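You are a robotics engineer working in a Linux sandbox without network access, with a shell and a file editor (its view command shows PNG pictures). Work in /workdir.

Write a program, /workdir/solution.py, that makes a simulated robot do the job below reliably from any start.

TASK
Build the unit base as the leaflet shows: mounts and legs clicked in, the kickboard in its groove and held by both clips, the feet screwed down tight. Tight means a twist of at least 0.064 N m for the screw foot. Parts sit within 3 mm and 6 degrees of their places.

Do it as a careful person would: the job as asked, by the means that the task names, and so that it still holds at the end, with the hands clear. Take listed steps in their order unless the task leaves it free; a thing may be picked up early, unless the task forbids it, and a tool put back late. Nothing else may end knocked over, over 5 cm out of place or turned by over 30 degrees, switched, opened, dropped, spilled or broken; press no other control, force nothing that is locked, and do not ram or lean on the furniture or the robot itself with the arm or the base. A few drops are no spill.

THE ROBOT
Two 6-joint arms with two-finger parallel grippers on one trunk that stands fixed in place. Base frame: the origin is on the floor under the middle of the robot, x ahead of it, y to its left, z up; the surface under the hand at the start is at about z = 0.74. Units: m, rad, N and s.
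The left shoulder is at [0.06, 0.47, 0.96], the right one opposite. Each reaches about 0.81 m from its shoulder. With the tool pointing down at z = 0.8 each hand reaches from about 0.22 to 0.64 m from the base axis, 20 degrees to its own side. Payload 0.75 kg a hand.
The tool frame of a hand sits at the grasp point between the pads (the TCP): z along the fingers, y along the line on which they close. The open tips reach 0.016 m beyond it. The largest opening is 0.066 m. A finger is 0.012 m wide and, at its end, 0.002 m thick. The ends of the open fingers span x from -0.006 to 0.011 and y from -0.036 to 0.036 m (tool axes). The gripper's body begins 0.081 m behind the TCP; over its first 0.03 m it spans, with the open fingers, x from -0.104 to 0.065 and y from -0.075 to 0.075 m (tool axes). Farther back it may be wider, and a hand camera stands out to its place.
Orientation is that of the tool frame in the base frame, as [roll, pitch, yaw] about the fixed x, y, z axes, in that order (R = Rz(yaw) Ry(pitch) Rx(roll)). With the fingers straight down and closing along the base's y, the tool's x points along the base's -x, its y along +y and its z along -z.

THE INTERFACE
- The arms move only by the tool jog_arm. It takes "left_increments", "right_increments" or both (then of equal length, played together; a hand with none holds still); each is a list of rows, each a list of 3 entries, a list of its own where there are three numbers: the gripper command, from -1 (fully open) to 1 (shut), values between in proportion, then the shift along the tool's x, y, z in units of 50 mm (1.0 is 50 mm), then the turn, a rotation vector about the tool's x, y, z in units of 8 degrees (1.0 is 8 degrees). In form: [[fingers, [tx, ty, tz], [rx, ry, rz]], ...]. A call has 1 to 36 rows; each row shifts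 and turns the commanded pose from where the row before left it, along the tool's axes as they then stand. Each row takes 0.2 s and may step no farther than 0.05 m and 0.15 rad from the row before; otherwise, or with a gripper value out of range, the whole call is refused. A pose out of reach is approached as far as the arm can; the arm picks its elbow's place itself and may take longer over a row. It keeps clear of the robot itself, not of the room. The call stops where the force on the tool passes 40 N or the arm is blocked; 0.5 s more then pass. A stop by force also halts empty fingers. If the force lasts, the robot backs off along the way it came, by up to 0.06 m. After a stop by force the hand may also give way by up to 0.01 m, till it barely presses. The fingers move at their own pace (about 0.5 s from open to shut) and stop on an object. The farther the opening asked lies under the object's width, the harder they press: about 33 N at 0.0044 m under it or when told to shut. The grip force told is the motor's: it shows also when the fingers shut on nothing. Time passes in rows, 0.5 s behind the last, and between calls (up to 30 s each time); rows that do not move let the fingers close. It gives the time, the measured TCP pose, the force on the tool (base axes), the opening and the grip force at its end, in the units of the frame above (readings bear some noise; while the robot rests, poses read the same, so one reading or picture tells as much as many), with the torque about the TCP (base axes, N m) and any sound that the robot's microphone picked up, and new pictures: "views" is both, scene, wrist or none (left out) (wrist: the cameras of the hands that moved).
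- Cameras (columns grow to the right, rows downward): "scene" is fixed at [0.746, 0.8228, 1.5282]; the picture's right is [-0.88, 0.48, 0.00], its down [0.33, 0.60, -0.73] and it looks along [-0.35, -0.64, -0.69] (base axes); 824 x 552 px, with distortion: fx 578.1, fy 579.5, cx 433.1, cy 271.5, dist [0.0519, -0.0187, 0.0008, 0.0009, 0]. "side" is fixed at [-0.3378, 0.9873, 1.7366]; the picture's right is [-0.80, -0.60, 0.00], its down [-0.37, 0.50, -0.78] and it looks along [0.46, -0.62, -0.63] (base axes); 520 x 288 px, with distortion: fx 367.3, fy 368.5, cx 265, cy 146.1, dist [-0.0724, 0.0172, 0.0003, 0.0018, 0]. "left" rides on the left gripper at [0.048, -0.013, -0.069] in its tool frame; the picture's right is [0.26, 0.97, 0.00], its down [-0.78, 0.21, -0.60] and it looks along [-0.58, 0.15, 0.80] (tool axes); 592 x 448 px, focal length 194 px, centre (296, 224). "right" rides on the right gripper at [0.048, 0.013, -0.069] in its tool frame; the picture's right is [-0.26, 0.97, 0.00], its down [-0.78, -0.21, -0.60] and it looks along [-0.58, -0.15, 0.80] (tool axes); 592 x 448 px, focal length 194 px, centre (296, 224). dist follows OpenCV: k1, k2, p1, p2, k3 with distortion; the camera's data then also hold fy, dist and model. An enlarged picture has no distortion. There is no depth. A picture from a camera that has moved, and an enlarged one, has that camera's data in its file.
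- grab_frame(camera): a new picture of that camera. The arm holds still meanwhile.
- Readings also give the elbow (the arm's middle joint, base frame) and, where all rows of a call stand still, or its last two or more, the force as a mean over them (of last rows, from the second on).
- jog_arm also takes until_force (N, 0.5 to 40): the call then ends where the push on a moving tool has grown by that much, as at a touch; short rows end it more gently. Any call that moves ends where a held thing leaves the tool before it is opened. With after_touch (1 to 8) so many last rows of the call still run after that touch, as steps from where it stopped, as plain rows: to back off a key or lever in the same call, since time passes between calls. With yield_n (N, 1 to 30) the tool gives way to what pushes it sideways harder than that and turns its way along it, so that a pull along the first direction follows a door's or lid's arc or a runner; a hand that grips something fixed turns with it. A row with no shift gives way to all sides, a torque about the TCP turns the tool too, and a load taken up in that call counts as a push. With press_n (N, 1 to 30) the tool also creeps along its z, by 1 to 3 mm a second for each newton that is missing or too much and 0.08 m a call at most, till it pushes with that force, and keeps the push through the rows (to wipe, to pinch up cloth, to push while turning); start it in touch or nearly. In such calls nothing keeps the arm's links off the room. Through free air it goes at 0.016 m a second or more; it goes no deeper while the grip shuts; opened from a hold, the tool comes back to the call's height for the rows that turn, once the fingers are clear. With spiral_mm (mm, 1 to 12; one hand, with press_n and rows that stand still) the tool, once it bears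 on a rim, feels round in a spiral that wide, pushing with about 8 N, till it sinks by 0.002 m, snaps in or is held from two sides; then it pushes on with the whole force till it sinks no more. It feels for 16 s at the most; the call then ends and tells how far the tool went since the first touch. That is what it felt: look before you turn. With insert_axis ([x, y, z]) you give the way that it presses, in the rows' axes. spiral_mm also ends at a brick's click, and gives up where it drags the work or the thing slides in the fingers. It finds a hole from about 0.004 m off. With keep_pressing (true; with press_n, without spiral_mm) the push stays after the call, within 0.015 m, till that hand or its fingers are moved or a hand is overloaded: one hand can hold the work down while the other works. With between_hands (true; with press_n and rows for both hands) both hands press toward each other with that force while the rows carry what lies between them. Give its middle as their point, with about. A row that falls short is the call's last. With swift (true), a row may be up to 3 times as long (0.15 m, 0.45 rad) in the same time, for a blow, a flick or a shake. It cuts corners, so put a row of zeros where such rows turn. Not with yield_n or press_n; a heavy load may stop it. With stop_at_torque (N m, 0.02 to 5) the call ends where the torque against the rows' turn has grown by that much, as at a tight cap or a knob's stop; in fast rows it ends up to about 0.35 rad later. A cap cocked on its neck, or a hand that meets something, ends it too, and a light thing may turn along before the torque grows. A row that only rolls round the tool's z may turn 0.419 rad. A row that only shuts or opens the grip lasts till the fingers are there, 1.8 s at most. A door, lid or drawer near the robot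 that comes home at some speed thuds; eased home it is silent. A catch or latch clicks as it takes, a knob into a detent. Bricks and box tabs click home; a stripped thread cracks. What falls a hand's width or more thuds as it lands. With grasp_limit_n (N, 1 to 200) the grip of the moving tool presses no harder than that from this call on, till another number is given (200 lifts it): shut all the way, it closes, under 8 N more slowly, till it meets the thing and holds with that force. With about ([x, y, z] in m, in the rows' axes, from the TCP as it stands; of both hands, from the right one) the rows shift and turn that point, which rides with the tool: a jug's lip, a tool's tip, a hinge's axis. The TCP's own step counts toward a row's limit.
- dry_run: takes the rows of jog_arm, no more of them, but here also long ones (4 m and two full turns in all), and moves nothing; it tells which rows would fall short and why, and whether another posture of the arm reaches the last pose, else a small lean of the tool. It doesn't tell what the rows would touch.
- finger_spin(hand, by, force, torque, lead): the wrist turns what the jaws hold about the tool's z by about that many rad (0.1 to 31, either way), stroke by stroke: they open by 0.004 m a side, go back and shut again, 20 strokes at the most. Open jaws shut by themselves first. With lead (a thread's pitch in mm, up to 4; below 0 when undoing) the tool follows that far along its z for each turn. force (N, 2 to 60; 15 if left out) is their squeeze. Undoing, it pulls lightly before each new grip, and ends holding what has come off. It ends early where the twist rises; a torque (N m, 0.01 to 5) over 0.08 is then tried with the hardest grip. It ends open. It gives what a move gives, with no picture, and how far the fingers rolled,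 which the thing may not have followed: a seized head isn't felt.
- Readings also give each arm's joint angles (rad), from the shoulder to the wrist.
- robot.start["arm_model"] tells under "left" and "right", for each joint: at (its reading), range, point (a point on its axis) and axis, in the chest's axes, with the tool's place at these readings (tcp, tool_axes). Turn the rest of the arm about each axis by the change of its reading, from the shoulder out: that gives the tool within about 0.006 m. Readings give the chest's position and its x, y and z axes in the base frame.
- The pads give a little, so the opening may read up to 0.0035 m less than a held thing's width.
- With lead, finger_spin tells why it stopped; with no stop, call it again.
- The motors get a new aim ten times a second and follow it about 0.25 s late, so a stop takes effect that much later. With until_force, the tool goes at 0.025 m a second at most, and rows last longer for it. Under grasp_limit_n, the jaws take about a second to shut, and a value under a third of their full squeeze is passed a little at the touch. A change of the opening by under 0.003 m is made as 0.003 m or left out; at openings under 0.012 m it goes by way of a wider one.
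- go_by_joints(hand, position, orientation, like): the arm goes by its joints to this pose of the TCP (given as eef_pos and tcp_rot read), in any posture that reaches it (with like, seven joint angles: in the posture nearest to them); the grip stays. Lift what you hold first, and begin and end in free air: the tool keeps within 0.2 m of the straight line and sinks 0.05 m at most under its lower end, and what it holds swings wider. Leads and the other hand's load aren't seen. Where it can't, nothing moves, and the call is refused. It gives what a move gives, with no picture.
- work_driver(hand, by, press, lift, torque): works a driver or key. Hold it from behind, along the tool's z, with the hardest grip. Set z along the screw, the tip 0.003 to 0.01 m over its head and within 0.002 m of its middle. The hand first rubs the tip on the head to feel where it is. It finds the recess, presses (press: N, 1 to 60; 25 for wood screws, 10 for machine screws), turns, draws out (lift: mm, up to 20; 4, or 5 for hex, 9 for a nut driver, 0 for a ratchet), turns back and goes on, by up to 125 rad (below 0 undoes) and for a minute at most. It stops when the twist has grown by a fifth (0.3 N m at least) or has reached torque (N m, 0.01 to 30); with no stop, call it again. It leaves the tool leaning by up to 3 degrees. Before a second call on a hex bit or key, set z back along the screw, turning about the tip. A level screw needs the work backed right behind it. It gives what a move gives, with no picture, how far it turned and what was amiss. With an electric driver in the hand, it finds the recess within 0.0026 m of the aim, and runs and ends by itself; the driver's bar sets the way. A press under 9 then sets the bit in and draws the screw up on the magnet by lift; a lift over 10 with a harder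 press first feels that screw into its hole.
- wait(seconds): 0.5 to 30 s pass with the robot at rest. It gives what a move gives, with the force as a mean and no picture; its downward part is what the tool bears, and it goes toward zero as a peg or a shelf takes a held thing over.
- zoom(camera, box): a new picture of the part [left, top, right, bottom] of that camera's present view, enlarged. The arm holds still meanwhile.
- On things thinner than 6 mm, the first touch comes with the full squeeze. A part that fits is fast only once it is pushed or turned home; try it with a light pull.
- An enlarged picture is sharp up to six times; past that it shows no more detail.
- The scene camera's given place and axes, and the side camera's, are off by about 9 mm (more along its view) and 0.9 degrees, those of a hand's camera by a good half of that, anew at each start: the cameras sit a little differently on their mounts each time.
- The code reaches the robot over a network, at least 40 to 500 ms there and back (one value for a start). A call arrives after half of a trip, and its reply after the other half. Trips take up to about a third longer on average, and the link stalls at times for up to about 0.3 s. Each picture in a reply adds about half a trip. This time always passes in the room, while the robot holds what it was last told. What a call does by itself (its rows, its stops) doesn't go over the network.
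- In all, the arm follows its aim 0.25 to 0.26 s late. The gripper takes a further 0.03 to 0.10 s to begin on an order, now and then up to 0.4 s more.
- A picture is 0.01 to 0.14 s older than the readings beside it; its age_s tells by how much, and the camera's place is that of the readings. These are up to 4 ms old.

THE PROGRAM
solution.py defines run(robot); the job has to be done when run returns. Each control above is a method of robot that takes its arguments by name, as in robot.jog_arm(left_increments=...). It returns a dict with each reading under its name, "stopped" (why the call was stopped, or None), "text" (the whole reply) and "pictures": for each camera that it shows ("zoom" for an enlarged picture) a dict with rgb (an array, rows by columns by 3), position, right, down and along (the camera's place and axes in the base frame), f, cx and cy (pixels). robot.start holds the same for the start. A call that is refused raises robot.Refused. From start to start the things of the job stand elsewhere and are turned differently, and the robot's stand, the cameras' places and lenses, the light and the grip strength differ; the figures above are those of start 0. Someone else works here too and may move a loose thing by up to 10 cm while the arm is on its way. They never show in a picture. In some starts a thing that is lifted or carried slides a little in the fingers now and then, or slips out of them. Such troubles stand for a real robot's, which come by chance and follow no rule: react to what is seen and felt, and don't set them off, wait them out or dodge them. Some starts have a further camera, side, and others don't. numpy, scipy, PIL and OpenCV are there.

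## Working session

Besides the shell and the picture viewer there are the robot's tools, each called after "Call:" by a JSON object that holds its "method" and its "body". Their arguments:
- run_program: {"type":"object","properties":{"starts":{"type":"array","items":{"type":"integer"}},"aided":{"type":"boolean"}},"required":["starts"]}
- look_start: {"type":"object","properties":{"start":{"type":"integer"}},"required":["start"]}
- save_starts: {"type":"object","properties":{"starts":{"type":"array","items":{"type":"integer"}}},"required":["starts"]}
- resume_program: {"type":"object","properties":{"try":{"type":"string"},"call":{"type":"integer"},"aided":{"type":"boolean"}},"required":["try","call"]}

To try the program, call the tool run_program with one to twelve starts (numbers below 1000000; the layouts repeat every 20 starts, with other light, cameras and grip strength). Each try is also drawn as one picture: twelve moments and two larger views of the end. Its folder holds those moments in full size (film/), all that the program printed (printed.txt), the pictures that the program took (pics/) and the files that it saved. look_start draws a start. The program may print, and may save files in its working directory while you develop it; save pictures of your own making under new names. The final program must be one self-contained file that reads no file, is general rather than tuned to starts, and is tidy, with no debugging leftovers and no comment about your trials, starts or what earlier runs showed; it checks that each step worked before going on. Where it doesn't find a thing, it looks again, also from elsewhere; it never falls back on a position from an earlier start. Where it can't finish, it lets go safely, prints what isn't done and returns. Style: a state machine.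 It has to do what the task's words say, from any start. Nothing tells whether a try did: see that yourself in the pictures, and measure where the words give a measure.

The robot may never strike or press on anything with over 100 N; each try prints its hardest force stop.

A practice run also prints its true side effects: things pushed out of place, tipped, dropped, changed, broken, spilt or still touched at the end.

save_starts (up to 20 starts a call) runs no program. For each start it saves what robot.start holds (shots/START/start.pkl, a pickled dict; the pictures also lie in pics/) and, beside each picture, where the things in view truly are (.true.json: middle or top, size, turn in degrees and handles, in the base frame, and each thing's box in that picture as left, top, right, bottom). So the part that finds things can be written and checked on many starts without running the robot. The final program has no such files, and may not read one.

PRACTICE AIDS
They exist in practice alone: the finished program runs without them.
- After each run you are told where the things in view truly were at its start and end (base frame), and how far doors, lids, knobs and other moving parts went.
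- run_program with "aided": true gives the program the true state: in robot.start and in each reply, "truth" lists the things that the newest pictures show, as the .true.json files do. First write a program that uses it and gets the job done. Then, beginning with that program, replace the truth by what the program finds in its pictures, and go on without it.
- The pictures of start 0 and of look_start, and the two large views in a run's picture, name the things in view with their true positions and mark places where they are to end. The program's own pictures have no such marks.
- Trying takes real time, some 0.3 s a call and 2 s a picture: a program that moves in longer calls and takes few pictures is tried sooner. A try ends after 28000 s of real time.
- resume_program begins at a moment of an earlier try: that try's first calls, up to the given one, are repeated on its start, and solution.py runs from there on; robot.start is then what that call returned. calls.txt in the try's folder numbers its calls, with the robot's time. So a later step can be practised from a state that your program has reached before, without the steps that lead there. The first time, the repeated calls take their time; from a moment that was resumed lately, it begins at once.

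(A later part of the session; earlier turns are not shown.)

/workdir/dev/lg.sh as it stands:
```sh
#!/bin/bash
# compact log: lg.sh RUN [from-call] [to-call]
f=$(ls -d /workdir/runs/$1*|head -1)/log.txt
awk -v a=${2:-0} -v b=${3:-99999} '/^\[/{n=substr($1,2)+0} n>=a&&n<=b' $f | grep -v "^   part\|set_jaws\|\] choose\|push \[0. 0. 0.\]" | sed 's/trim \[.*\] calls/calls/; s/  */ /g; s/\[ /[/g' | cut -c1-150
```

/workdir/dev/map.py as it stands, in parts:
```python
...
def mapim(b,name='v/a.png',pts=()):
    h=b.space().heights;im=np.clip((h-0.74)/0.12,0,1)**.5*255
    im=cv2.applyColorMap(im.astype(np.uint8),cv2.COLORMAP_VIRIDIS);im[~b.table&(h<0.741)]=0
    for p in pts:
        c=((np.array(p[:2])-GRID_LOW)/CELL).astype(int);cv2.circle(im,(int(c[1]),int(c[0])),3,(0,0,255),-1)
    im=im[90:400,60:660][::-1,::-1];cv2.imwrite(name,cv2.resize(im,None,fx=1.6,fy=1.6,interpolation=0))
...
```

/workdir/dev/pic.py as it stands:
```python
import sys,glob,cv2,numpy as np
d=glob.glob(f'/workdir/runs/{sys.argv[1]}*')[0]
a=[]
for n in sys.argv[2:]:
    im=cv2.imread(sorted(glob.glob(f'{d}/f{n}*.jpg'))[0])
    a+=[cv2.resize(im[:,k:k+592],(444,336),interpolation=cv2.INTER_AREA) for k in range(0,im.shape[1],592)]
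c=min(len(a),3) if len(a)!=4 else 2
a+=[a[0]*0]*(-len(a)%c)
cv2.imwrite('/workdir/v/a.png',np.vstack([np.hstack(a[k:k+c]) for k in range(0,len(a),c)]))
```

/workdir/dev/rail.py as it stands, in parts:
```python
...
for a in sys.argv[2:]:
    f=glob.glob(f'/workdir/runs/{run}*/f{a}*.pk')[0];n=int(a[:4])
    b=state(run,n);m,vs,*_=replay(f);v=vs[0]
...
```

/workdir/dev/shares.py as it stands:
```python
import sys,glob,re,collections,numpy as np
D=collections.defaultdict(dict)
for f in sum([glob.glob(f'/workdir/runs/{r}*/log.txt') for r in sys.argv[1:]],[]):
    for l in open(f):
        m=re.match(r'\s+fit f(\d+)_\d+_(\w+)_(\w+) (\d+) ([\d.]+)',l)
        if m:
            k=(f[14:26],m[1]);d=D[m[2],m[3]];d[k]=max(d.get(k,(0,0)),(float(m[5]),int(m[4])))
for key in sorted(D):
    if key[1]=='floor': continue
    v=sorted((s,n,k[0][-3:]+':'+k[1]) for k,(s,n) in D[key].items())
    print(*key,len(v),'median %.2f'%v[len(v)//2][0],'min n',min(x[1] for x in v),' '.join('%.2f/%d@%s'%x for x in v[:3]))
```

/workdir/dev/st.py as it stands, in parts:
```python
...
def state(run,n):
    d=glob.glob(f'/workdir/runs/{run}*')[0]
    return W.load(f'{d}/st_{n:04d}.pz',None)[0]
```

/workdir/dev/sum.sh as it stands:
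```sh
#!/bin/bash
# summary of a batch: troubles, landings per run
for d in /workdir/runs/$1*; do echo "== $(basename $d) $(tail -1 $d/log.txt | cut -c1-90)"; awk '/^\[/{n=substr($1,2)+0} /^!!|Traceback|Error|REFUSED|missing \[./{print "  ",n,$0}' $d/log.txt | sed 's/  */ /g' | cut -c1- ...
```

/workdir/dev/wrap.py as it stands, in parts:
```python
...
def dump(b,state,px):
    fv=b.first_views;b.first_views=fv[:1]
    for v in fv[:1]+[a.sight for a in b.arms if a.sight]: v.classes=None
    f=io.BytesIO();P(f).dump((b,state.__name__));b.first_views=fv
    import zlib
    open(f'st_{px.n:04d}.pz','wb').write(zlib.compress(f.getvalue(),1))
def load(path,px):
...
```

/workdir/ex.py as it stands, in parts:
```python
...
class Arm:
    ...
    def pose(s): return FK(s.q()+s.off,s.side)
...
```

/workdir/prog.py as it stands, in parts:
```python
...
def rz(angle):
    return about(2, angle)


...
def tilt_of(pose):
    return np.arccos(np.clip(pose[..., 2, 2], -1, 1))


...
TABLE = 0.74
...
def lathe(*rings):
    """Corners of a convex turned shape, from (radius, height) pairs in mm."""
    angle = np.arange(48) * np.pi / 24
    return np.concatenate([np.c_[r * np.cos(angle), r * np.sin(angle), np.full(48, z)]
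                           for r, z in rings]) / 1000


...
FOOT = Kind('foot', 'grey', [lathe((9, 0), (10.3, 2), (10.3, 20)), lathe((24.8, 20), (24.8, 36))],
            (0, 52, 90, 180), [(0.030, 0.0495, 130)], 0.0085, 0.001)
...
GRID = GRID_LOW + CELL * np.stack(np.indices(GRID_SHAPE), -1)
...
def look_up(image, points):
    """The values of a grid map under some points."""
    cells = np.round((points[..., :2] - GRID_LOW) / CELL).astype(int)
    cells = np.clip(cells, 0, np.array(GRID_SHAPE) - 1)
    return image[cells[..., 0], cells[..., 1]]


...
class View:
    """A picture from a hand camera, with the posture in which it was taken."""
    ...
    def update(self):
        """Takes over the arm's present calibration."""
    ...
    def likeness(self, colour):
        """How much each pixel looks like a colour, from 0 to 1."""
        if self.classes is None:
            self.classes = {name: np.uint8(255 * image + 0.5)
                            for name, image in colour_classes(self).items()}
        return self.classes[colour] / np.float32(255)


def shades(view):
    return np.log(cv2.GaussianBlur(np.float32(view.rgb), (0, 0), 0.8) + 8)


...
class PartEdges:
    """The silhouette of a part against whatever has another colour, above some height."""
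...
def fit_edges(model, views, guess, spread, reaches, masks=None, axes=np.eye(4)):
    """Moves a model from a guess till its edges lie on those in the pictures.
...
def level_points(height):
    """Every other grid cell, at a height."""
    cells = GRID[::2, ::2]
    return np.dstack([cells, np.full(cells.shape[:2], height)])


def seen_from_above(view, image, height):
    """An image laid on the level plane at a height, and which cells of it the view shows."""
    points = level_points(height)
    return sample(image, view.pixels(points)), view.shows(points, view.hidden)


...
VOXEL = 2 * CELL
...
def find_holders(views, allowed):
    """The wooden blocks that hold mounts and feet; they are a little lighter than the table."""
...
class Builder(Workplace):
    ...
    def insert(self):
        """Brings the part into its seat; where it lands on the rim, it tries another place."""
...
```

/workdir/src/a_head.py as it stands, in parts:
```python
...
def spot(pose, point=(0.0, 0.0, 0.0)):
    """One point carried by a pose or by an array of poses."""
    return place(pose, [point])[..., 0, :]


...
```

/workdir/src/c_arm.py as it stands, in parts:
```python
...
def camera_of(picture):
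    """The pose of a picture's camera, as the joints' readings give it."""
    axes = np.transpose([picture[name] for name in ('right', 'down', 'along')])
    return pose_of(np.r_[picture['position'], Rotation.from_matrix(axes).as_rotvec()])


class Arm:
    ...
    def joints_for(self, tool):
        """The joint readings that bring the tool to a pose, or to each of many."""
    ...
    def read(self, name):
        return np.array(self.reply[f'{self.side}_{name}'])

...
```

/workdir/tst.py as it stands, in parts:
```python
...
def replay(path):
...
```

```bash
cd /workdir && bash dev/sum.sh 036 && bash dev/lg.sh 036_start155 90 330 | head -120
```

```text
== 036_start140 done 15/15 troubles 2 calls 1720 t 3229 real 2667 cpu 144
 104 missing []
 455 !! carry: right arm: stopped in row 8 (right hand): the held thing left the tool; the commanded pose is now the measured one
 464 missing []
 999 !! examine: the clip is not where it was
 1020 missing []
== 036_start143 done 15/15 troubles 2 calls 1730 t 3060 real 2565 cpu 134
 98 missing []
 724 !! carry: right arm: stopped in row 14 (right hand): the held thing left the tool; the commanded pose is now the measured one
 734 missing []
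 1126 !! examine: the foot is not where it was
 1144 missing []
== 036_start144 done 14/15 troubles 8 calls 1786 t 3094 real 2650 cpu 223
 98 missing []
 1178 !! check: the foot is not in its seat
 1191 missing ['foot']
 1207 !! survey: a foot is not to be seen
 1207 missing ['foot']
 1297 !! carry: the seat of the foot is not where it was
 1308 !! carry: the seat of the foot is not where it was
 1334 !! examine: the foot is not where it was
 1352 missing ['foot']
 1368 !! survey: a foot is not to be seen
 1368 missing ['foot']
 1458 !! carry: the seat of the foot is not where it was
 1723 missing []
 1786 !! make_room: there is no way to take a foot to its seat
== 036_start145 done 15/15 troubles 1 calls 1632 t 3124 real 2583 cpu 124
 98 missing []
 919 !! examine: the clip is not where it was
 936 missing []
== 036_start148 done 15/15 troubles 2 calls 1756 t 2990 real 2517 cpu 147
 101 missing []
 364 !! pick: the leg is not under the hand
 379 missing []
 651 !! examine: the leg is not where it was
 669 missing []
== 036_start155 done 1/15 troubles 8 calls 649 t 1433 real 1111 cpu 200
 98 missing ['mount', 'mount']
 160 !! survey: a mount is not to be seen
 160 missing ['mount', 'mount']
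 276 !! examine: the mount is not where it was
 294 missing ['mount']
 309 !! survey: a mount is not to be seen
 309 missing ['mount']
 378 !! examine: the mount is not where it was
 393 missing ['mount']
 408 !! survey: a mount is not to be seen
 408 missing ['mount']
 477 !! examine: the mount is not where it was
 494 missing ['mount', 'mount', 'mount']
 509 missing ['mount']
 571 !! survey: a mount is not to be seen
 571 missing ['mount']
 640 !! examine: the mount is not where it was
[98 t196 r125 c15] survey 
 missing ['mount', 'mount']
[160 t324 r340 c71] survey 
!! survey: a mount is not to be seen
 missing ['mount', 'mount']
[222 t474 r458 c89] recover 
[226 t498 r471 c89] find_floor 
 fit f0229_02_find_floor_floor 414 0.99 d [0.2 -0.1 -0.1] [-0. -0. -0.]
 floor [414.4 3.6 758. ] -93.6
[229 t505 r476 c90] examine left mount at [426. 408. 742.] tilt 0 lean 0/0 w 0.041 -> seat[-100. -68. -10.]
 fit f0238_03_examine_mount 277 0.87 d [0.1 -0.2 -1. ] [-0.3 0.1 1.2]
[238 t521 r487 c90] pick left mount at [426. 408. 741.] tilt 0 lean 0/0 w 0.041 -> seat[-100. -68. -10.]
 fit f0244_04_pick_mount 193 0.99 d [0. -0.1 0.2] [0.1 0.8 0. ]
 settle [-1.34 -0.4 1.19] calls 6
 reach [-0.62 -0. -0.6 ] calls 1
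[254 t550 r507 c91] carry left mount at [426. 408. 741.] tilt 0 lean 0/0 w 0.041 -> seat[-100. -68. -10.]
 fit f0259_05_carry_mount 154 1.00 d [0.5 -0.1 0.8] [0.2 -0.2 0.2]
 fit f0260_06_carry_floor 158 1.00 d [-0.2 0.2 -0.2] [0.1 -0. 0. ]
[260 t560 r517 c91] insert 
 settle [-0.18 0.4 -0.65] calls 2
 height 1.7 xy [0.2 0.2] F [0.6 1. 6.2]
[264 t567 r524 c91] press 
 push [-0. -0. -12.] p [353. 108.13 777.91] F [-0.4 2. 13.2] calls 1
 * 266 ['heard: snap'] None
 push [-0. -0. -17.] p [353.55 107.92 776.89] F [-0.7 0.4 16.3] calls 1
[266 t570 r527 c91] release 
[270 t575 r531 c91] check 
 fit f0276_07_check_floor 270 0.99 d [0.1 -0.1 -0.3] [0. -0. -0.]
 fit f0276_08_check_mount 175 0.97 d [-0.2 0.1 0.5] [-0.5 -0.3 -1.1]
[276 t583 r538 c92] examine left mount at [556. 321. 746.] tilt 26 lean 16/10 w 0.041 -> seat[-100. 90. -11.]
 fit f0286_09_examine_mount 139 0.38 d [0.6 2.2 1.8] [-9.6 1.6 13. ]
 fit f0286_10_examine_mount 173 0.46 d [-4. 0.5 -0.8] [-6.3 12.7 -1.1]
 fit f0286_11_examine_mount 147 0.41 d [1.7 1.2 1.6] [-1.1 -1.1 0.7]
!! examine: the mount is not where it was
[286 t603 r555 c92] recover 
[291 t613 r561 c92] find_floor 
 fit f0294_12_find_floor_floor 398 1.00 d [-0.1 0.1 -0.4] [0. 0.1 0.1]
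 floor [414.6 3.8 758. ] -93.6
[294 t622 r566 c93] survey 
 missing ['mount']
[309 t651 r596 c102] survey 
!! survey: a mount is not to be seen
 missing ['mount']
```

```bash
cd /workdir && export OMP_NUM_THREADS=1 && grep -n "^   part" runs/036_start155/log.txt | head -14; ls runs/036_start155/st_* | head -5; cat dev/map.py; python3 dev/pic.py 036_start155 0286_09 0286_10
```

```text
8:   part leg [ 375. -202.  784.] 0
9:   part foot [ 644. -245.  758.] 0
10:   part foot [ 379. -286.  758.] 0
11:   part foot [ 275. -307.  758.] 0
12:   part leg [ 291. -206.  783.] 0
13:   part foot [ 606. -348.  758.] 0
14:   part leg [ 454. -226.  783.] 0
15:   part mount [426. 408. 759.] 0
16:   part leg [ 537. -215.  758.] 89
17:   part kickboard [463. 216. 789.] 0
18:   part clip [327. 295. 748.] 0
19:   part clip [298. 390. 748.] 0
20:   part mount [562. 326. 761.] 26
24:   part leg [ 375. -202.  784.] 0
runs/036_start155/st_0222.pz
runs/036_start155/st_0229.pz
runs/036_start155/st_0238.pz
runs/036_start155/st_0254.pz
runs/036_start155/st_0260.pz
import sys; sys.path.insert(0,'/workdir')
from dev.st import *
def mapim(b,name='v/a.png',pts=()):
    h=b.space().heights;im=np.clip((h-0.74)/0.12,0,1)**.5*255
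    im=cv2.applyColorMap(im.astype(np.uint8),cv2.COLORMAP_VIRIDIS);im[~b.table&(h<0.741)]=0
    for p in pts:
        c=((np.array(p[:2])-GRID_LOW)/CELL).astype(int);cv2.circle(im,(int(c[1]),int(c[0])),3,(0,0,255),-1)
    im=im[90:400,60:660][::-1,::-1];cv2.imwrite(name,cv2.resize(im,None,fx=1.6,fy=1.6,interpolation=0))
if __name__=='__main__':
    b=state(sys.argv[1],int(sys.argv[2]));mapim(b)
    print('floor',spot(b.floor)*1e3,np.degrees(yaw_of(b.floor)))
    for p in b.parts: print(p.kind.name,(spot(p.pose,p.kind.middle)*1e3).round(0),p.pose[:3,2].round(2))
    print([int(s.filled)+int(s.done) for s in b.seats])
```

View /workdir/v/a.png

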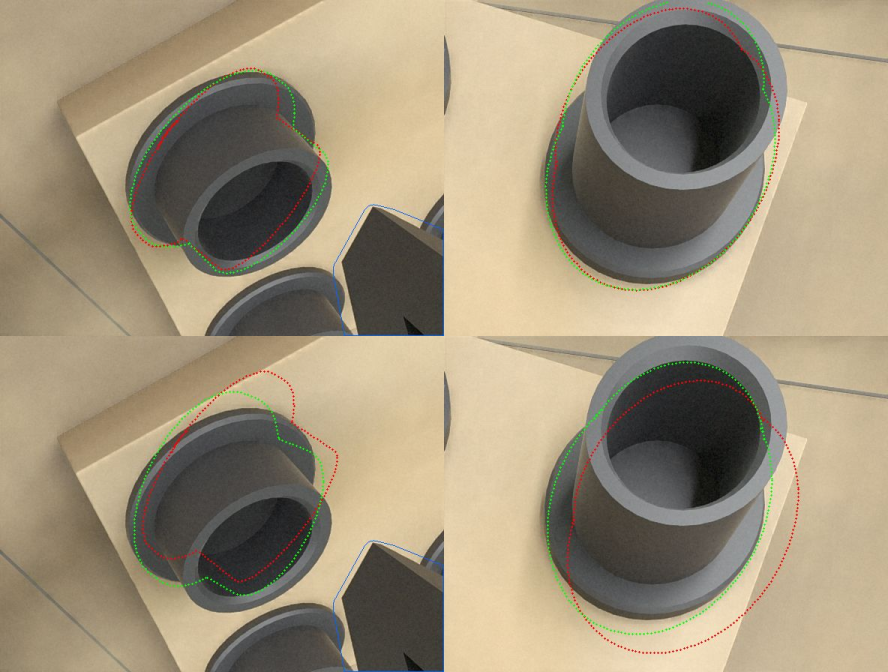

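```bash
cd /workdir && export OMP_NUM_THREADS=1 && python3 -c "
import sys; sys.path.insert(0,'/workdir')
from dev.map import *
b=state('036_start155',222);mapim(b,'v/b.png',[(0.559,0.328),(0.658,0.399),(0.644,0.314)])
for p in [(0.559,0.328),(0.658,0.399),(0.644,0.314)]: print(look_up(b.ground,np.array(p)),look_up(b.table,np.array(p)))
"; ls runs/036_start155/pics | sed -n 1,200p | tr '\n' ' ' | cut -c1-900
```

```text
0.7400000095367432 True
0.7400000095367432 True
0.7400000095367432 True
000_left.json 000_left.png 000_right.json 000_right.png 000_scene.json 000_scene.png 000_side.json 000_side.png 025_left.json 025_left.png 029_left.json 029_left.png 033_left.json 033_left.png 037_left.json 037_left.png 041_left.json 041_left.png 045_left.json 045_left.png 048_left.json 048_left.png 052_left.json 052_left.png 056_left.json 056_left.png 059_left.json 059_left.png 063_left.json 063_left.png 067_left.json 067_left.png 071_left.json 071_left.png 075_left.json 075_left.png 081_right.json 081_right.png 084_right.json 084_right.png 088_right.json 088_right.png 091_right.json 091_right.png 095_right.json 095_right.png 098_right.json 098_right.png 102_right.json 102_right.png 106_right.json 106_right.png 109_right.json 109_right.png 113_right.json 113_right.png 117_right.json 117_right.png 120_right.json 120_right.png 124_right.json 124_right.png 127_right.json 127_right.png 131_
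```

```bash
cd /workdir && export OMP_NUM_THREADS=1 && cat runs/036_start155/pics/102_right.json; echo; cat > dev/sv.py <<'EOF'
import sys; sys.path.insert(0,'/workdir')
from dev.st import *
import json,re,os
def view_of(arm,path,width=0.066):
    j=json.load(open(path[:-4]+'.json'));j=j.get('camera',j) if isinstance(j.get('camera'),dict) else j
    v=View.__new__(View);v.arm=arm;v.rgb=cv2.imread(path)[:,:,::-1].copy()
    a=Arm.__new__(Arm);a.shoulder=arm.shoulder;a.offsets=np.zeros(6);a.stand=np.eye(4)
    v.q=a.joints_for(camera_of(j)@inv(arm.nominal_eye));v.width=width;v.f=j['f'];v.centre=np.array([j['cx'],j['cy']])-0.5
    v.size=np.array(v.rgb.shape[1::-1]);v.load=[];v.update();return v
def first_state(run):
    d=glob.glob(f'/workdir/runs/{run}*')[0]
    return state(run,int(sorted(glob.glob(d+'/st_*.pz'))[0][-7:-3])),d
def views_between(b,d,lo,hi):
    arms={a.side:a for a in b.arms};out=[]
    for p in sorted(glob.glob(d+'/pics/*.png'),key=lambda p:int(os.path.basename(p).split('_')[0])):
        n,side=os.path.basename(p)[:-4].split('_')[:2]
        if lo<int(n)<=hi and side in arms: out.append(view_of(arms[side],p))
    return out
def marks(d): return [(int(m[1]),m[2]) for m in re.finditer(r'^\[(\d+) [^\]]*\] (\w+)',open(d+'/log.txt').read(),re.M)]
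def first_survey(run):
    b,d=first_state(run);M=marks(d);k=[n for _,n in M].index('survey')
    return b,views_between(b,d,M[k-1][0],M[k][0]),views_between(b,d,M[k][0],M[k+1][0])
EOF
cat > dev/h1.py <<'EOF'
import sys; sys.path.insert(0,'/workdir')
from dev.sv import *
b,first,views=first_survey(sys.argv[1]);print(len(first),len(views))
total, count = 0.0, 1e-3
for view in first+views:
    bright = shades(view)[..., 2] - view.arm.wood[2]
    seen, shown = seen_from_above(view, np.dstack([bright, view.likeness('wood')]), 0.7565)
    distance = norm(level_points(TABLE) - spot(view.camera), axis=-1)
    weight = shown * (seen[..., 1] > 0.8) * (distance < 0.45)
    total, count = total + weight * seen[..., 0], count + weight
im=np.clip(total/count*200+128,0,255).astype(np.uint8)*(count>1.5)
cv2.imwrite('v/a.png',cv2.resize(im[45:200,30:330][::-1,::-1].astype(np.uint8),None,fx=4,fy=4,interpolation=0))
print([h.mean(0) for h in find_holders(first+views,b.table)])
EOF
python3 dev/h1.py 036_start155
```

```text
{"position": [0.4055, -0.1218, 1.0348], "right": [-0.8298, -0.5559, -0.0491], "down": [-0.3875, 0.5104, 0.7677], "along": [-0.4016, 0.6561, -0.639], "f": 194.5, "cx": 296.0, "cy": 224.0, "age_s": 0.084}
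20 17
[array([ 0.48, -0.35,  0.75])]
```

View /workdir/v/a.png

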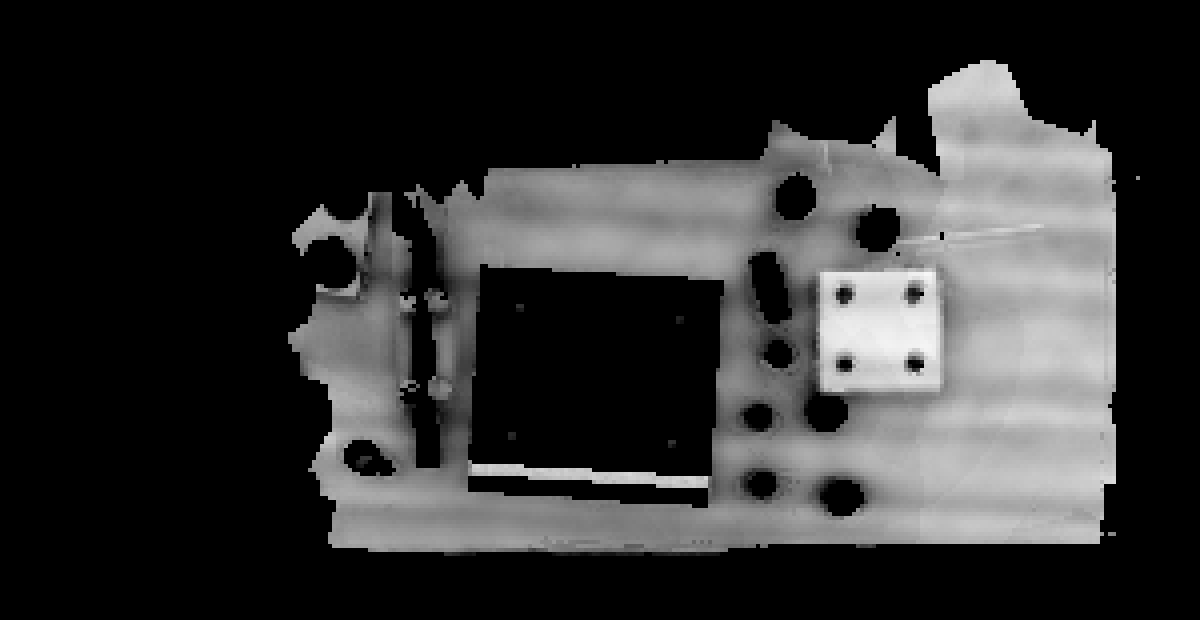

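```bash
cd /workdir && grep -n "grab_frame" runs/036_start155/calls.txt | head -50 | awk '{printf "%s ",$1}' | sed 's/[0-9]*://g'; echo; ls runs/036_start155/pics/*.png | head -54 | xargs -n1 basename | tr '\n' ' '; head -8 runs/036_start155/log.txt
```

```text
19 22 25 28 31 34 37 40 43 46 49 52 55 58 62 65 68 71 74 77 80 83 86 89 92 95 98 101 104 107 110 113 116 119 122 125 128 132 135 138 141 144 147 150 154 157 160 164 167 170 
000_left.png 000_right.png 000_scene.png 000_side.png 025_left.png 029_left.png 033_left.png 037_left.png 041_left.png 045_left.png 048_left.png 052_left.png 056_left.png 059_left.png 063_left.png 067_left.png 071_left.png 075_left.png 081_right.png 084_right.png 088_right.png 091_right.png 095_right.png 098_right.png 102_right.png 106_right.png 109_right.png 113_right.png 117_right.png 120_right.png 124_right.png 127_right.png 131_right.png 134_right.png 138_right.png 141_right.png 145_right.png 148_right.png 152_right.png 155_right.png 158_right.png 163_left.png 167_left.png 170_left.png 173_left.png 177_left.png 180_left.png 183_left.png 188_left.png 191_left.png 194_left.png 199_right.png 202_right.png 205_right.png [0 t0 r0 c0] make_ready 
[16 t30 r16 c0] find_floor 
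   fit f0019_01_find_floor_floor 350 0.98 d [ 0.   0.  -6.7] [-0.7 -0.1 -0. ]
   floor [415.7   1.9 758. ] -92.8
[19 t38 r21 c0] calibrate 
   floor [414.5   3.7 757.7] -93.6
[98 t196 r125 c15] survey 
   part leg [ 375. -202.  784.] 0
```

```bash
cd /workdir && export OMP_NUM_THREADS=1 && python3 - <<'EOF'
s=open('dev/sv.py').read()
i=s.index("def views_between");j=s.index("def marks")
s=s[:i]+'''def views_between(b,d,lo,hi):
    arms={a.side:a for a in b.arms};out=[]
    calls=[int(l.split()[0]) for l in open(d+'/calls.txt') if 'grab_frame' in l or 'zoom' in l]
    pics=[p for p in sorted(glob.glob(d+'/pics/*.png'),key=lambda p:int(os.path.basename(p).split('_')[0])) if '/000_' not in p]
    for n,p in zip(calls,pics):
        side=os.path.basename(p)[:-4].split('_')[1]
        if lo<n<=hi and side in arms: out.append(view_of(arms[side],p))
    return out
'''+s[j:]
open('dev/sv.py','w').write(s)
EOF
python3 dev/h1.py 036_start155
```

```text
26 20
[array([ 0.48, -0.35,  0.75])]
```

View /workdir/v/a.png

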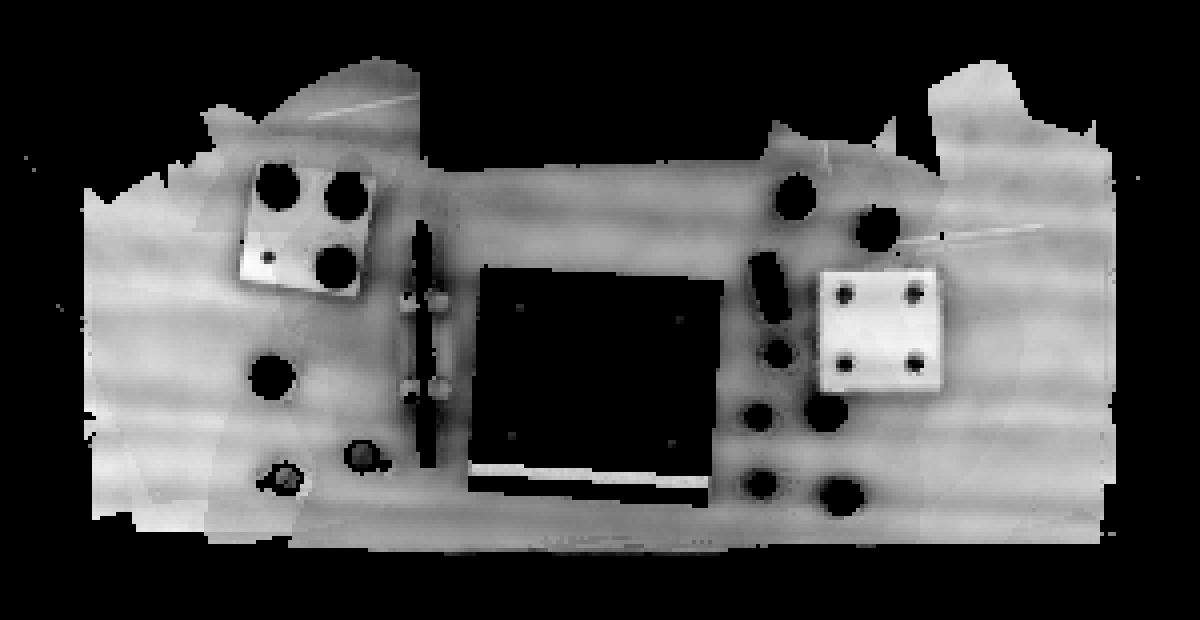

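```bash
cd /workdir && export OMP_NUM_THREADS=1 && cat > dev/h2.py <<'EOF'
import sys; sys.path.insert(0,'/workdir')
from dev.sv import *
out={}
for d in sorted(glob.glob('/workdir/runs/03[3-6]_*')):
    run=d.split('/')[-1]
    b,first,views=first_survey(run)
    total, count = 0.0, 1e-3
    for view in first+views:
        bright = shades(view)[..., 2] - view.arm.wood[2]
        seen, shown = seen_from_above(view, np.dstack([bright, view.likeness('wood')]), 0.7565)
        distance = norm(level_points(TABLE) - spot(view.camera), axis=-1)
        weight = shown * (seen[..., 1] > 0.8) * (distance < 0.45)
        total, count = total + weight * seen[..., 0], count + weight
        view.classes=None
    out[run]=(total,count,b.table)
pickle.dump(out,open('st/holders.pkl','wb'))
EOF
time python3 dev/h2.py; cat > dev/h3.py <<'EOF'
import sys; sys.path.insert(0,'/workdir')
from tst import *
D=pickle.load(open('st/holders.pkl','rb'));ims=[]
for run,(total,count,allowed) in D.items():
    wood = np.float32(count > 1.5)
    cells = VOXEL * (np.stack(np.indices((57, 57)), -1) - 28)
    yaws, scores = np.radians(np.arange(0, 90, 5)), []
    for yaw in yaws:
        local, sides = cells @ rz(yaw)[:2, :2], []
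        for along, out in ((X, Y), (X, -Y), (Y, X), (Y, -X)):
            means = []
            for middle in (0.066, 0.086):
                strip = np.float32((abs(local @ along[:2]) < 0.07) & (abs(local @ out[:2] - middle) < 0.008))
                means.append(cv2.filter2D(np.float32(total / count * wood), -1, strip) / (cv2.filter2D(wood, -1, strip) + 8))
            sides.append(np.tanh((means[0] - means[1]) / 0.3))
        scores.append((np.mean(sides, 0) + np.min(sides, 0)) / 2)
    bl=cv2.blur(wood, (27, 27))
    best = np.max(scores, 0) * (bl > 0.3) * allowed[::2, ::2]
    peaks = np.argwhere((best > 0.05) & (best == ndimage.maximum_filter(best, 55)))
    peaks = sorted(peaks, key=lambda peak: -best[tuple(peak)])[:4]
    print(run,' '.join('%.2f/%.2f(%d,%d)'%(best[r,c],bl[r,c],*GRID[2*r,2*c]*1e3) for r,c in peaks))
    im=np.clip(total/count*200+128,0,255).astype(np.uint8)*(count>1.5);ims.append(np.uint8(im[45:200,30:330][::-1,::-1]))
cv2.imwrite('v/a.png',np.vstack([np.hstack(ims[k:k+4]) for k in range(0,len(ims),4)]))
EOF
python3 dev/h3.py
```

```text
033_start123 0.85/1.00(430,-300) 0.57/0.66(440,424) 0.43/0.34(275,40) 0.30/0.89(275,390)
033_start124 0.80/0.99(430,-400) 0.64/0.69(435,335) 0.58/0.35(280,-15) 0.36/0.88(225,350)
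033_start125 0.90/1.00(480,-255) 0.70/0.64(500,454) 0.29/0.39(470,235) 0.27/0.96(305,664)
033_start128 0.85/1.00(435,-240) 0.63/0.77(445,464) 0.50/0.47(230,30) 0.49/0.49(230,190)
033_start136 0.84/1.00(475,-345) 0.70/0.77(490,370) 0.42/0.44(435,-120) 0.26/0.90(480,575)
033_start137 0.89/0.99(485,-300) 0.79/0.79(500,410) 0.34/0.99(500,-530) 0.31/0.57(319,-69)
034_start121 0.84/1.00(440,-300) 0.77/0.78(470,420) 0.46/0.39(280,50) 0.39/0.97(275,615)
034_start122 0.86/1.00(495,-410) 0.65/0.80(500,295) 0.34/0.47(535,-199) 0.22/0.62(590,580)
034_start126 0.78/0.92(415,-355) 0.66/0.78(435,370) 0.63/0.37(290,0) 0.43/0.94(290,365)
034_start129 0.85/1.00(535,-300) 0.77/0.78(550,414) 0.26/0.74(319,134)
034_start131 0.87/1.00(530,-255) 0.72/0.64(615,444) 0.37/0.43(395,-30) 0.35/0.38(350,115)
034_start157 0.89/1.00(485,-300) 0.80/0.78(500,410) 0.29/0.96(500,-535) 0.27/0.35(310,84)
035_start130 0.88/1.00(530,-250) 0.65/0.70(545,464) 0.33/0.99(345,654) 0.32/0.72(295,-180)
035_start132 0.91/1.00(485,-245) 0.55/0.66(505,490) 0.27/0.93(425,-470) 0.26/0.65(260,204)
035_start133 0.85/1.00(485,-350) 0.69/0.66(530,355) 0.46/0.35(465,120) 0.41/0.56(470,-150)
035_start134 0.87/0.96(485,-250) 0.65/0.80(485,454) 0.33/0.90(300,654) 0.27/0.50(415,259)
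035_start138 0.78/0.92(465,-400) 0.68/0.79(495,305) 0.37/0.76(365,-209) 0.29/0.50(415,89)
035_start139 0.86/0.93(460,-260) 0.55/0.67(500,454) 0.33/0.87(495,-475) 0.29/0.46(395,-20)
036_start140 0.88/1.00(430,-250) 0.61/0.66(525,450) 0.60/0.41(280,84) 0.30/0.99(280,485)
036_start143 0.86/1.00(430,-300) 0.63/0.68(445,424) 0.40/0.58(250,-35) 0.36/0.92(270,394)
036_start144 0.85/1.00(430,-400) 0.64/0.69(435,335) 0.55/0.36(280,-20) 0.35/0.89(270,525)
036_start145 0.87/1.00(480,-250) 0.61/0.68(500,454) 0.25/0.34(355,154) 0.24/0.88(490,-495)
036_start148 0.85/1.00(435,-240) 0.62/0.78(445,470) 0.46/0.48(235,194) 0.43/0.65(280,-74)
036_start155 0.87/1.00(485,-350) 0.37/0.96(305,559) 0.37/0.67(375,-175) 0.36/0.67(610,360)
real	0m51.445s
user	0m40.855s
sys	0m1.135s
```

```bash
cd /workdir && bash dev/lg.sh 036_start144 1135 1345 | grep -v "stroke\|set_jaws" | head -130
```

```text
[1138 t1877 r1558 c107] examine right foot at [609. -354. 741.] tilt 0 lean 0/0 w 0.050 -> seat[100. -68. 81.]
 fit f1148_33_examine_foot 293 0.80 d [1.1 -0.8 -1.7] [1.8 1.4 4.7]
 fit f1148_34_examine_foot 170 0.47 d [-0.4 -0.2 -5.3] [0.8 -1.4 -17.3]
[1148 t1895 r1568 c108] pick right foot at [609. -354. 739.] tilt 2 lean 2/0 w 0.050 -> seat[100. -68. 81.]
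 fit f1153_35_pick_foot 164 0.87 d [0. 0.1 -0.8] [-0.1 0.1 0.2]
 settle [-0.41 -0.63 1.05] calls 3
 reach [-0.28 -0.83 0.74] calls 1
[1160 t1914 r1578 c108] carry right foot at [609. -354. 739.] tilt 2 lean 2/0 w 0.050 -> seat[100. -68. 81.]
 fit f1164_36_carry_foot 140 0.95 d [0.6 -0.2 0.7] [0.5 -0.9 -0. ]
 fit f1165_37_carry_floor 98 1.00 d [-2.6 2.1 -0.1] [0.2 0. -1.6]
 fit f1166_38_carry_leg 194 0.99 d [-0.2 1.1 0.1] [0.3 -0.2 0.2]
[1166 t1922 r1585 c108] insert 
 settle [-0.3 0.33 0.01] calls 4
 height 0.5 xy [-0.3 -0.3] F [0.6 0.2 2.7]
[1172 t1933 r1593 c108] press 
 push [-0. -0. -8.] p [274.39 -130.38 866.6 ] F [0.8 2.6 10.5] calls 1
 push [-0. -0. -10.] p [274.42 -130.5 866.61] F [-0.9 -1. 11.1] calls 1
[1174 t1935 r1596 c108] release 
[1178 t1940 r1600 c108] check 
 fit f1184_39_check_floor 92 0.98 d [0.7 -0.7 -0.2] [-0.1 -0. -0.1]
 fit f1184_40_check_foot 58 0.43 d [0.2 -0.3 -1.2] [6.2 -10.4 -11.6]
 fit f1184_41_check_foot 75 0.42 d [1. 0. -4.] [-0.3 1.3 1.9]
!! check: the foot is not in its seat
[1184 t1948 r1605 c109] recover 
[1188 t1955 r1608 c109] find_floor 
 fit f1191_42_find_floor_floor 97 0.97 d [-1.2 -0.4 0.7] [-0.2 -0.1 -0.1]
 floor [347.3 -32.6 758. ] -93.2
[1191 t1963 r1612 c109] survey 
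 missing ['foot']
[1207 t2000 r1644 c122] survey 
!! survey: a foot is not to be seen
 missing ['foot']
[1268 t2129 r1743 c151] recover 
[1272 t2162 r1759 c151] find_floor 
 fit f1275_43_find_floor_floor 171 1.00 d [0.3 -0.2 0.6] [-0. 0. 0.2]
 floor [347.1 -32.8 758. ] -93.0
[1275 t2167 r1763 c152] examine right foot at [267. -427. 740.] tilt 0 lean 0/0 w 0.050 -> seat[100. -68. 81.]
 fit f1285_44_examine_foot 295 0.81 d [-0.3 -0.7 -1.7] [2. -1.3 5.7]
 fit f1285_45_examine_foot 110 0.31 d [0.2 -0.5 -6.2] [0.1 4. -25.5]
[1285 t2187 r1775 c152] pick right foot at [268. -427. 739.] tilt 2 lean 7/9 w 0.050 -> seat[100. -68. 81.]
 fit f1291_46_pick_foot 168 0.90 d [0.5 0.7 -0.3] [-0.5 -0.2 -0.6]
 settle [0.61 -0.15 0.43] calls 2
 reach [0.19 -0.05 0.38] calls 1
[1297 t2204 r1787 c153] carry right foot at [268. -427. 738.] tilt 2 lean 7/9 w 0.050 -> seat[100. -68. 81.]
 fit f1301_47_carry_foot 136 0.93 d [0.2 0.6 0.2] [-0.1 0.5 0.2]
 fit f1302_48_carry_floor 93 0.91 d [0.4 0.2 0. ] [0. -0.1 -0. ]
 fit f1303_49_carry_leg 0 0.00 d [0. -0. 0.] [0. -0. -0.]
!! carry: the seat of the foot is not where it was
[1303 t2211 r1794 c153] recover 
[1305 t2218 r1800 c153] find_floor 
 fit f1308_50_find_floor_floor 134 0.99 d [0. 0.3 0. ] [0. 0.1 0. ]
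 floor [347.6 -33.2 758. ] -93.0
[1308 t2225 r1806 c154] carry right foot at [268. -427. 738.] tilt 2 lean 7/9 w 0.050 -> seat[100. -68. 81.]
 fit f1312_51_carry_foot 142 0.97 d [0.2 0. 0.1] [-0.5 1.4 -0.1]
 fit f1313_52_carry_floor 83 0.84 d [0.3 0. -0.1] [0. -0.1 -0. ]
 fit f1314_53_carry_leg 87 0.53 d [0.9 0.4 0.1] [0.2 0.5 0.1]
!! carry: the seat of the foot is not where it was
[1314 t2238 r1818 c154] recover 
[1316 t2245 r1823 c154] find_floor 
 fit f1319_54_find_floor_floor 101 0.98 d [-0.1 -0.7 0.3] [0.2 0.2 0.1]
 floor [346.9 -33.3 758. ] -92.9
[1319 t2252 r1829 c154] carry right foot at [268. -427. 738.] tilt 2 lean 6/8 w 0.050 -> station tilt 0[228. -15. -18.]
 fit f1324_55_carry_foot 137 0.93 d [-0.1 -0. 0.1] [0.4 -0.8 -0.1]
 fit f1325_56_carry_floor 23 0.96 d [-0. -0. 0.] [-0. -0. -0.1]
[1325 t2265 r1841 c155] set_down 
 settle [-0.09 -0.49 -0.7 ] calls 4
 height 0.4 xy [-0.1 0.8] F [0.6 0.5 1.6]
[1330 t2274 r1848 c155] release 
[1334 t2279 r1851 c155] examine right foot at [320. -259. 740.] tilt 0 lean 0/0 w 0.050 -> seat[100. -68. 81.]
 fit f1344_57_examine_foot 205 0.59 d [-1.3 -1. -1. ] [-1. -4.4 4.4]
 fit f1344_58_examine_foot 96 0.28 d [0.5 -1.8 -6.9] [-3.5 4.4 10.3]
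 fit f1344_59_examine_foot 126 0.36 d [-3.8 7.5 -1.8] [-0. -11.5 -9.8]
 fit f1344_60_examine_foot 92 0.26 d [1.7 4.5 -6.6] [-0.6 5.7 -11.6]
 fit f1344_61_examine_foot 118 0.36 d [4.2 -1.5 -1.9] [-19.6 0.8 -50.2]
 fit f1344_62_examine_foot 93 0.28 d [-3.5 -1.7 -7.5] [-10. 3.5 41.5]
!! examine: the foot is not where it was
[1344 t2296 r1863 c156] recover 
```

```bash
cd /workdir && export OMP_NUM_THREADS=1 && python3 dev/pic.py 036_start144 1184_40 1184_41 1148_33 1344_57 1314_53 1166_38 1164_36
```

```text
(no output)
```

View /workdir/v/a.png

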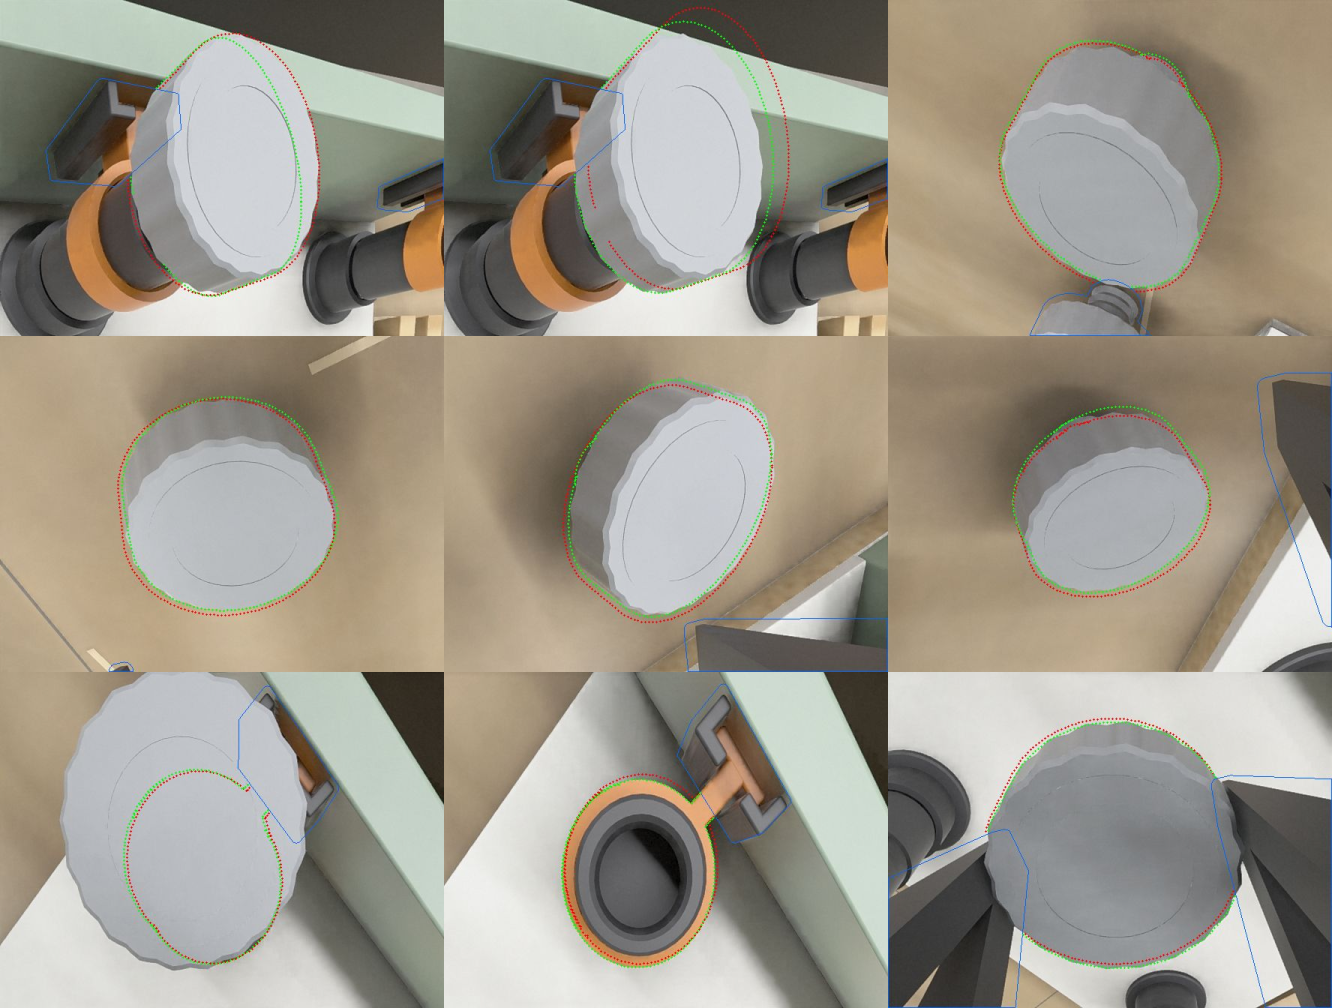

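```bash
cd /workdir && export OMP_NUM_THREADS=1 && python3 dev/shares.py 034 035 036 | cut -c1-150; cat > dev/ft1.py <<'EOF'
import sys,glob,re; sys.path.insert(0,'/workdir')
from tst import *
import prog
def dataset(pat,runs=('034','035','036'),stride=1):
    out=[]
    for r in runs:
        for d in sorted(glob.glob(f'/workdir/runs/{r}_*')):
            best={}
            for m in re.finditer(r'fit (f(\d+)_\d+_(\w+)) (\d+) ([\d.]+)',open(d+'/log.txt').read()):
                if re.fullmatch(pat,m[3]): best[m[2]]=max(best.get(m[2],(0,0,'')),(float(m[5])*int(m[4]),float(m[5]),d+'/'+m[1]+'.pk'))
            out+=[v[1:] for v in best.values()]
    return out[::stride]
if __name__=='__main__':
    D=[replay(p) for s,p in dataset('examine_foot',stride=3) if s>0.55]
    print(len(D))
    for R,ct,cb,z0 in [(24.8,0,0,20),(24.5,0,0,20),(24.5,1,1,20),(24.8,1,1,20),(24.6,1.5,1.5,20),(24.6,1,0,20),(24.6,1,1,21),(24.6,1,1,22),(24.3,1,1,20)]:
        K=replace(FOOT,pieces=[FOOT.pieces[0],lathe((R-cb,z0),(R,z0+cb),(R,36-ct),(R-ct,36))])
        fs=[fit_edges(PartEdges(K,m.above),v,g,s,r,ms,ax) for m,v,g,s,r,ms,ax in D]
        sh=[f.share for f in fs];print(R,ct,cb,z0,'share %.3f min %.2f'%(np.mean(sh),min(sh)),'z %.1f'%np.median([f.pose[2,3]*1e3 for f in fs]),'tilt %.1f'%np.median([np.degrees(tilt_of(f.pose)) for f in fs]))
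EOF
python3 dev/ft1.py
```

```text
carry clip 38 median 0.99 min n 144 0.90/144@139:0965 0.92/169@126:0951 0.95/152@131:1099
carry foot 80 median 0.90 min n 118 0.71/129@126:1428 0.81/132@122:1209 0.81/138@126:1156
carry kickboard 17 median 1.00 min n 87 0.97/89@139:0819 0.97/105@122:0839 0.97/106@131:0989
carry leg 265 median 0.98 min n 0 0.00/0@144:1303 0.00/0@144:1464 0.35/53@133:1287
carry mount 146 median 0.99 min n 108 0.87/139@138:0478 0.88/125@144:0279 0.89/155@131:0437
check clip 34 median 1.00 min n 18 0.97/30@145:0996 0.97/37@139:0901 0.97/63@126:0926
check foot 68 median 0.86 min n 58 0.43/58@144:1184 0.78/145@126:1041 0.78/148@133:1012
check kickboard 41 median 0.97 min n 140 0.84/209@139:1568 0.90/276@122:0865 0.93/188@134:1001
check leg 68 median 1.00 min n 68 0.96/105@134:0904 0.96/107@133:0771 0.97/103@126:0825
check mount 69 median 0.96 min n 99 0.91/106@134:0365 0.92/99@138:0368 0.92/177@144:0383
drag_floor leg 30 median 1.00 min n 90 0.99/95@129:1000 0.99/100@130:0814 0.99/100@131:1125
drag_floor mount 19 median 0.99 min n 190 0.98/190@122:0215 0.99/194@138:0216 0.99/194@139:0258
examine clip 40 median 0.98 min n 28 0.07/28@140:1009 0.53/232@145:0928 0.94/393@139:0949
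examine foot 81 median 0.82 min n 0 0.00/0@143:1136 0.10/38@138:1355 0.46/170@132:1175
examine kickboard 17 median 0.91 min n 343 0.89/371@129:0857 0.89/412@139:0801 0.89/415@132:0961
examine leg 168 median 0.93 min n 31 0.08/31@121:0451 0.09/35@131:0656 0.11/52@134:0513
examine mount 85 median 0.94 min n 42 0.11/42@130:0360 0.45/117@155:0486 0.46/173@155:0286
pick clip 38 median 1.00 min n 136 0.91/178@144:0965 0.95/195@139:0955 0.97/177@126:0941
pick foot 77 median 0.86 min n 142 0.73/142@139:1001 0.75/143@138:1222 0.77/155@139:1406
pick kickboard 17 median 0.98 min n 70 0.88/130@132:0966 0.90/70@140:0931 0.90/116@134:0964
pick leg 161 median 0.97 min n 0 0.00/0@129:0578 0.26/48@148:0370 0.81/126@131:0852
pick mount 80 median 0.99 min n 182 0.90/190@122:0450 0.91/183@132:0344 0.93/182@138:0465
regrip kickboard 13 median 0.94 min n 88 0.87/114@145:0902 0.87/117@140:0973 0.88/118@143:0982
slot_in kickboard 2 median 0.99 min n 98 0.98/98@132:0992 0.99/98@132:1004
tighten foot 335 median 0.85 min n 104 0.73/142@143:1372 0.74/148@131:1405 0.74/159@133:1550
25
24.8 0 0 20 share 0.819 min 0.73 z 739.2 tilt 2.1
24.5 0 0 20 share 0.816 min 0.74 z 739.7 tilt 1.7
24.5 1 1 20 share 0.952 min 0.78 z 741.0 tilt 0.3
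24.8 1 1 20 share 0.947 min 0.86 z 740.2 tilt 0.5
24.6 1.5 1.5 20 share 0.935 min 0.80 z 741.3 tilt 0.5
24.6 1 0 20 share 0.902 min 0.83 z 740.7 tilt 1.6
24.6 1 1 21 share 0.928 min 0.69 z 740.8 tilt 0.9
24.6 1 1 22 share 0.851 min 0.59 z 741.0 tilt 2.2
24.3 1 1 20 share 0.939 min 0.75 z 741.6 tilt 0.2
```

```bash
cd /workdir && export OMP_NUM_THREADS=1 && cat > dev/ft2.py <<'EOF'
import sys; sys.path.insert(0,'/workdir')
from dev.ft1 import *
last=[]
for d in sorted(glob.glob('/workdir/runs/03[4-6]_*')):
    L=open(d+'/log.txt').read()
    for m in re.finditer(r'stroke (\S+) True[^\n]*\n\s+fit (f\d+_\d+_tighten_foot)',L): last.append(d+'/'+m[2]+'.pk')
D=[replay(p) for p in last];C=[replay(p) for s,p in dataset('check_foot')];H=[replay(p) for s,p in dataset('carry_foot',stride=2)];print(len(D),len(C),len(H))
for R,c in [(24.8,0),(24.6,1),(24.7,1),(24.8,1),(24.8,1.2)]:
    K=replace(FOOT,pieces=[FOOT.pieces[0],lathe((R-c,20),(R,20+c),(R,36-c),(R-c,36))]);t=''
    for S in (D,C,H):
        fs=[fit_edges(PartEdges(K,m.above),v,g,s,r,ms,ax) for m,v,g,s,r,ms,ax in S]
        sh=[f.share for f in fs];z=[f.pose[2,3]*1e3 for f in fs];t+=' | %.3f min %s'%(np.mean(sh),np.sort(sh)[:2].round(2))+(' z %.1f sd %.2f'%(np.median(z),np.std(z)) if S is not H else '')
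    print(R,c,t)
EOF
python3 dev/ft2.py; grep -h "stroke" runs/036_start148/log.txt | cut -c1-90 | head -24
```

```text
67 68 40
24.8 0  | 0.927 min [0.81 0.83] z 825.7 sd 0.41 | 0.851 min [0.42 0.78] z 837.9 sd 0.71 | 0.899 min [0.81 0.82]
24.6 1  | 0.927 min [0.8  0.82] z 827.3 sd 0.38 | 0.926 min [0.54 0.58] z 839.7 sd 1.51 | 0.945 min [0.85 0.87]
24.7 1  | 0.929 min [0.81 0.85] z 827.0 sd 0.38 | 0.924 min [0.52 0.57] z 839.4 sd 1.37 | 0.950 min [0.88 0.89]
24.8 1  | 0.929 min [0.8  0.86] z 826.8 sd 0.39 | 0.924 min [0.5  0.53] z 839.0 sd 1.25 | 0.947 min [0.82 0.87]
24.8 1.2  | 0.926 min [0.76 0.78] z 827.0 sd 0.38 | 0.930 min [0.55 0.58] z 839.1 sd 1.37 | 0.949 min [0.83 0.89]
   stroke 10.2 False 0.07 [0.12]
   stroke 6.8 False 0.09 [0.08]
   stroke 3.8 False 0.1 [0.08 0.1  0.15 0.12]
   stroke 0.3 True 0.11 [0.12 0.14 0.11 0.14 0.15 0.17 0.22 0.34]
   stroke 10.5 False 0.09 [0.09]
   stroke 7.5 False 0.09 [0.09]
   stroke 4.2 False 0.09 [0.1]
   stroke 0.6 True 0.09 [0.1  0.07 0.11 0.07 0.1  0.19 0.21 0.4 ]
   stroke 9.5 False 0.1 [0.1]
   stroke 7.0 False 0.08 [0.07]
   stroke 3.7 False 0.07 [0.12 0.07 0.06 0.11 0.04 0.03]
   stroke 0.3 True 0.07 [0.1  0.09 0.1  0.07 0.06 0.12 0.17 0.4 ]
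   stroke 9.7 False 0.04 [0.05]
   stroke 6.6 False 0.04 [0.1]
   stroke 3.2 False 0.07 [0.03 0.07 0.07 0.01 0.07 0.07 0.08 0.05]
   stroke -0.3 True 0.08 [0.11 0.07 0.06 0.06 0.11 0.15 0.17 0.3 ]
```

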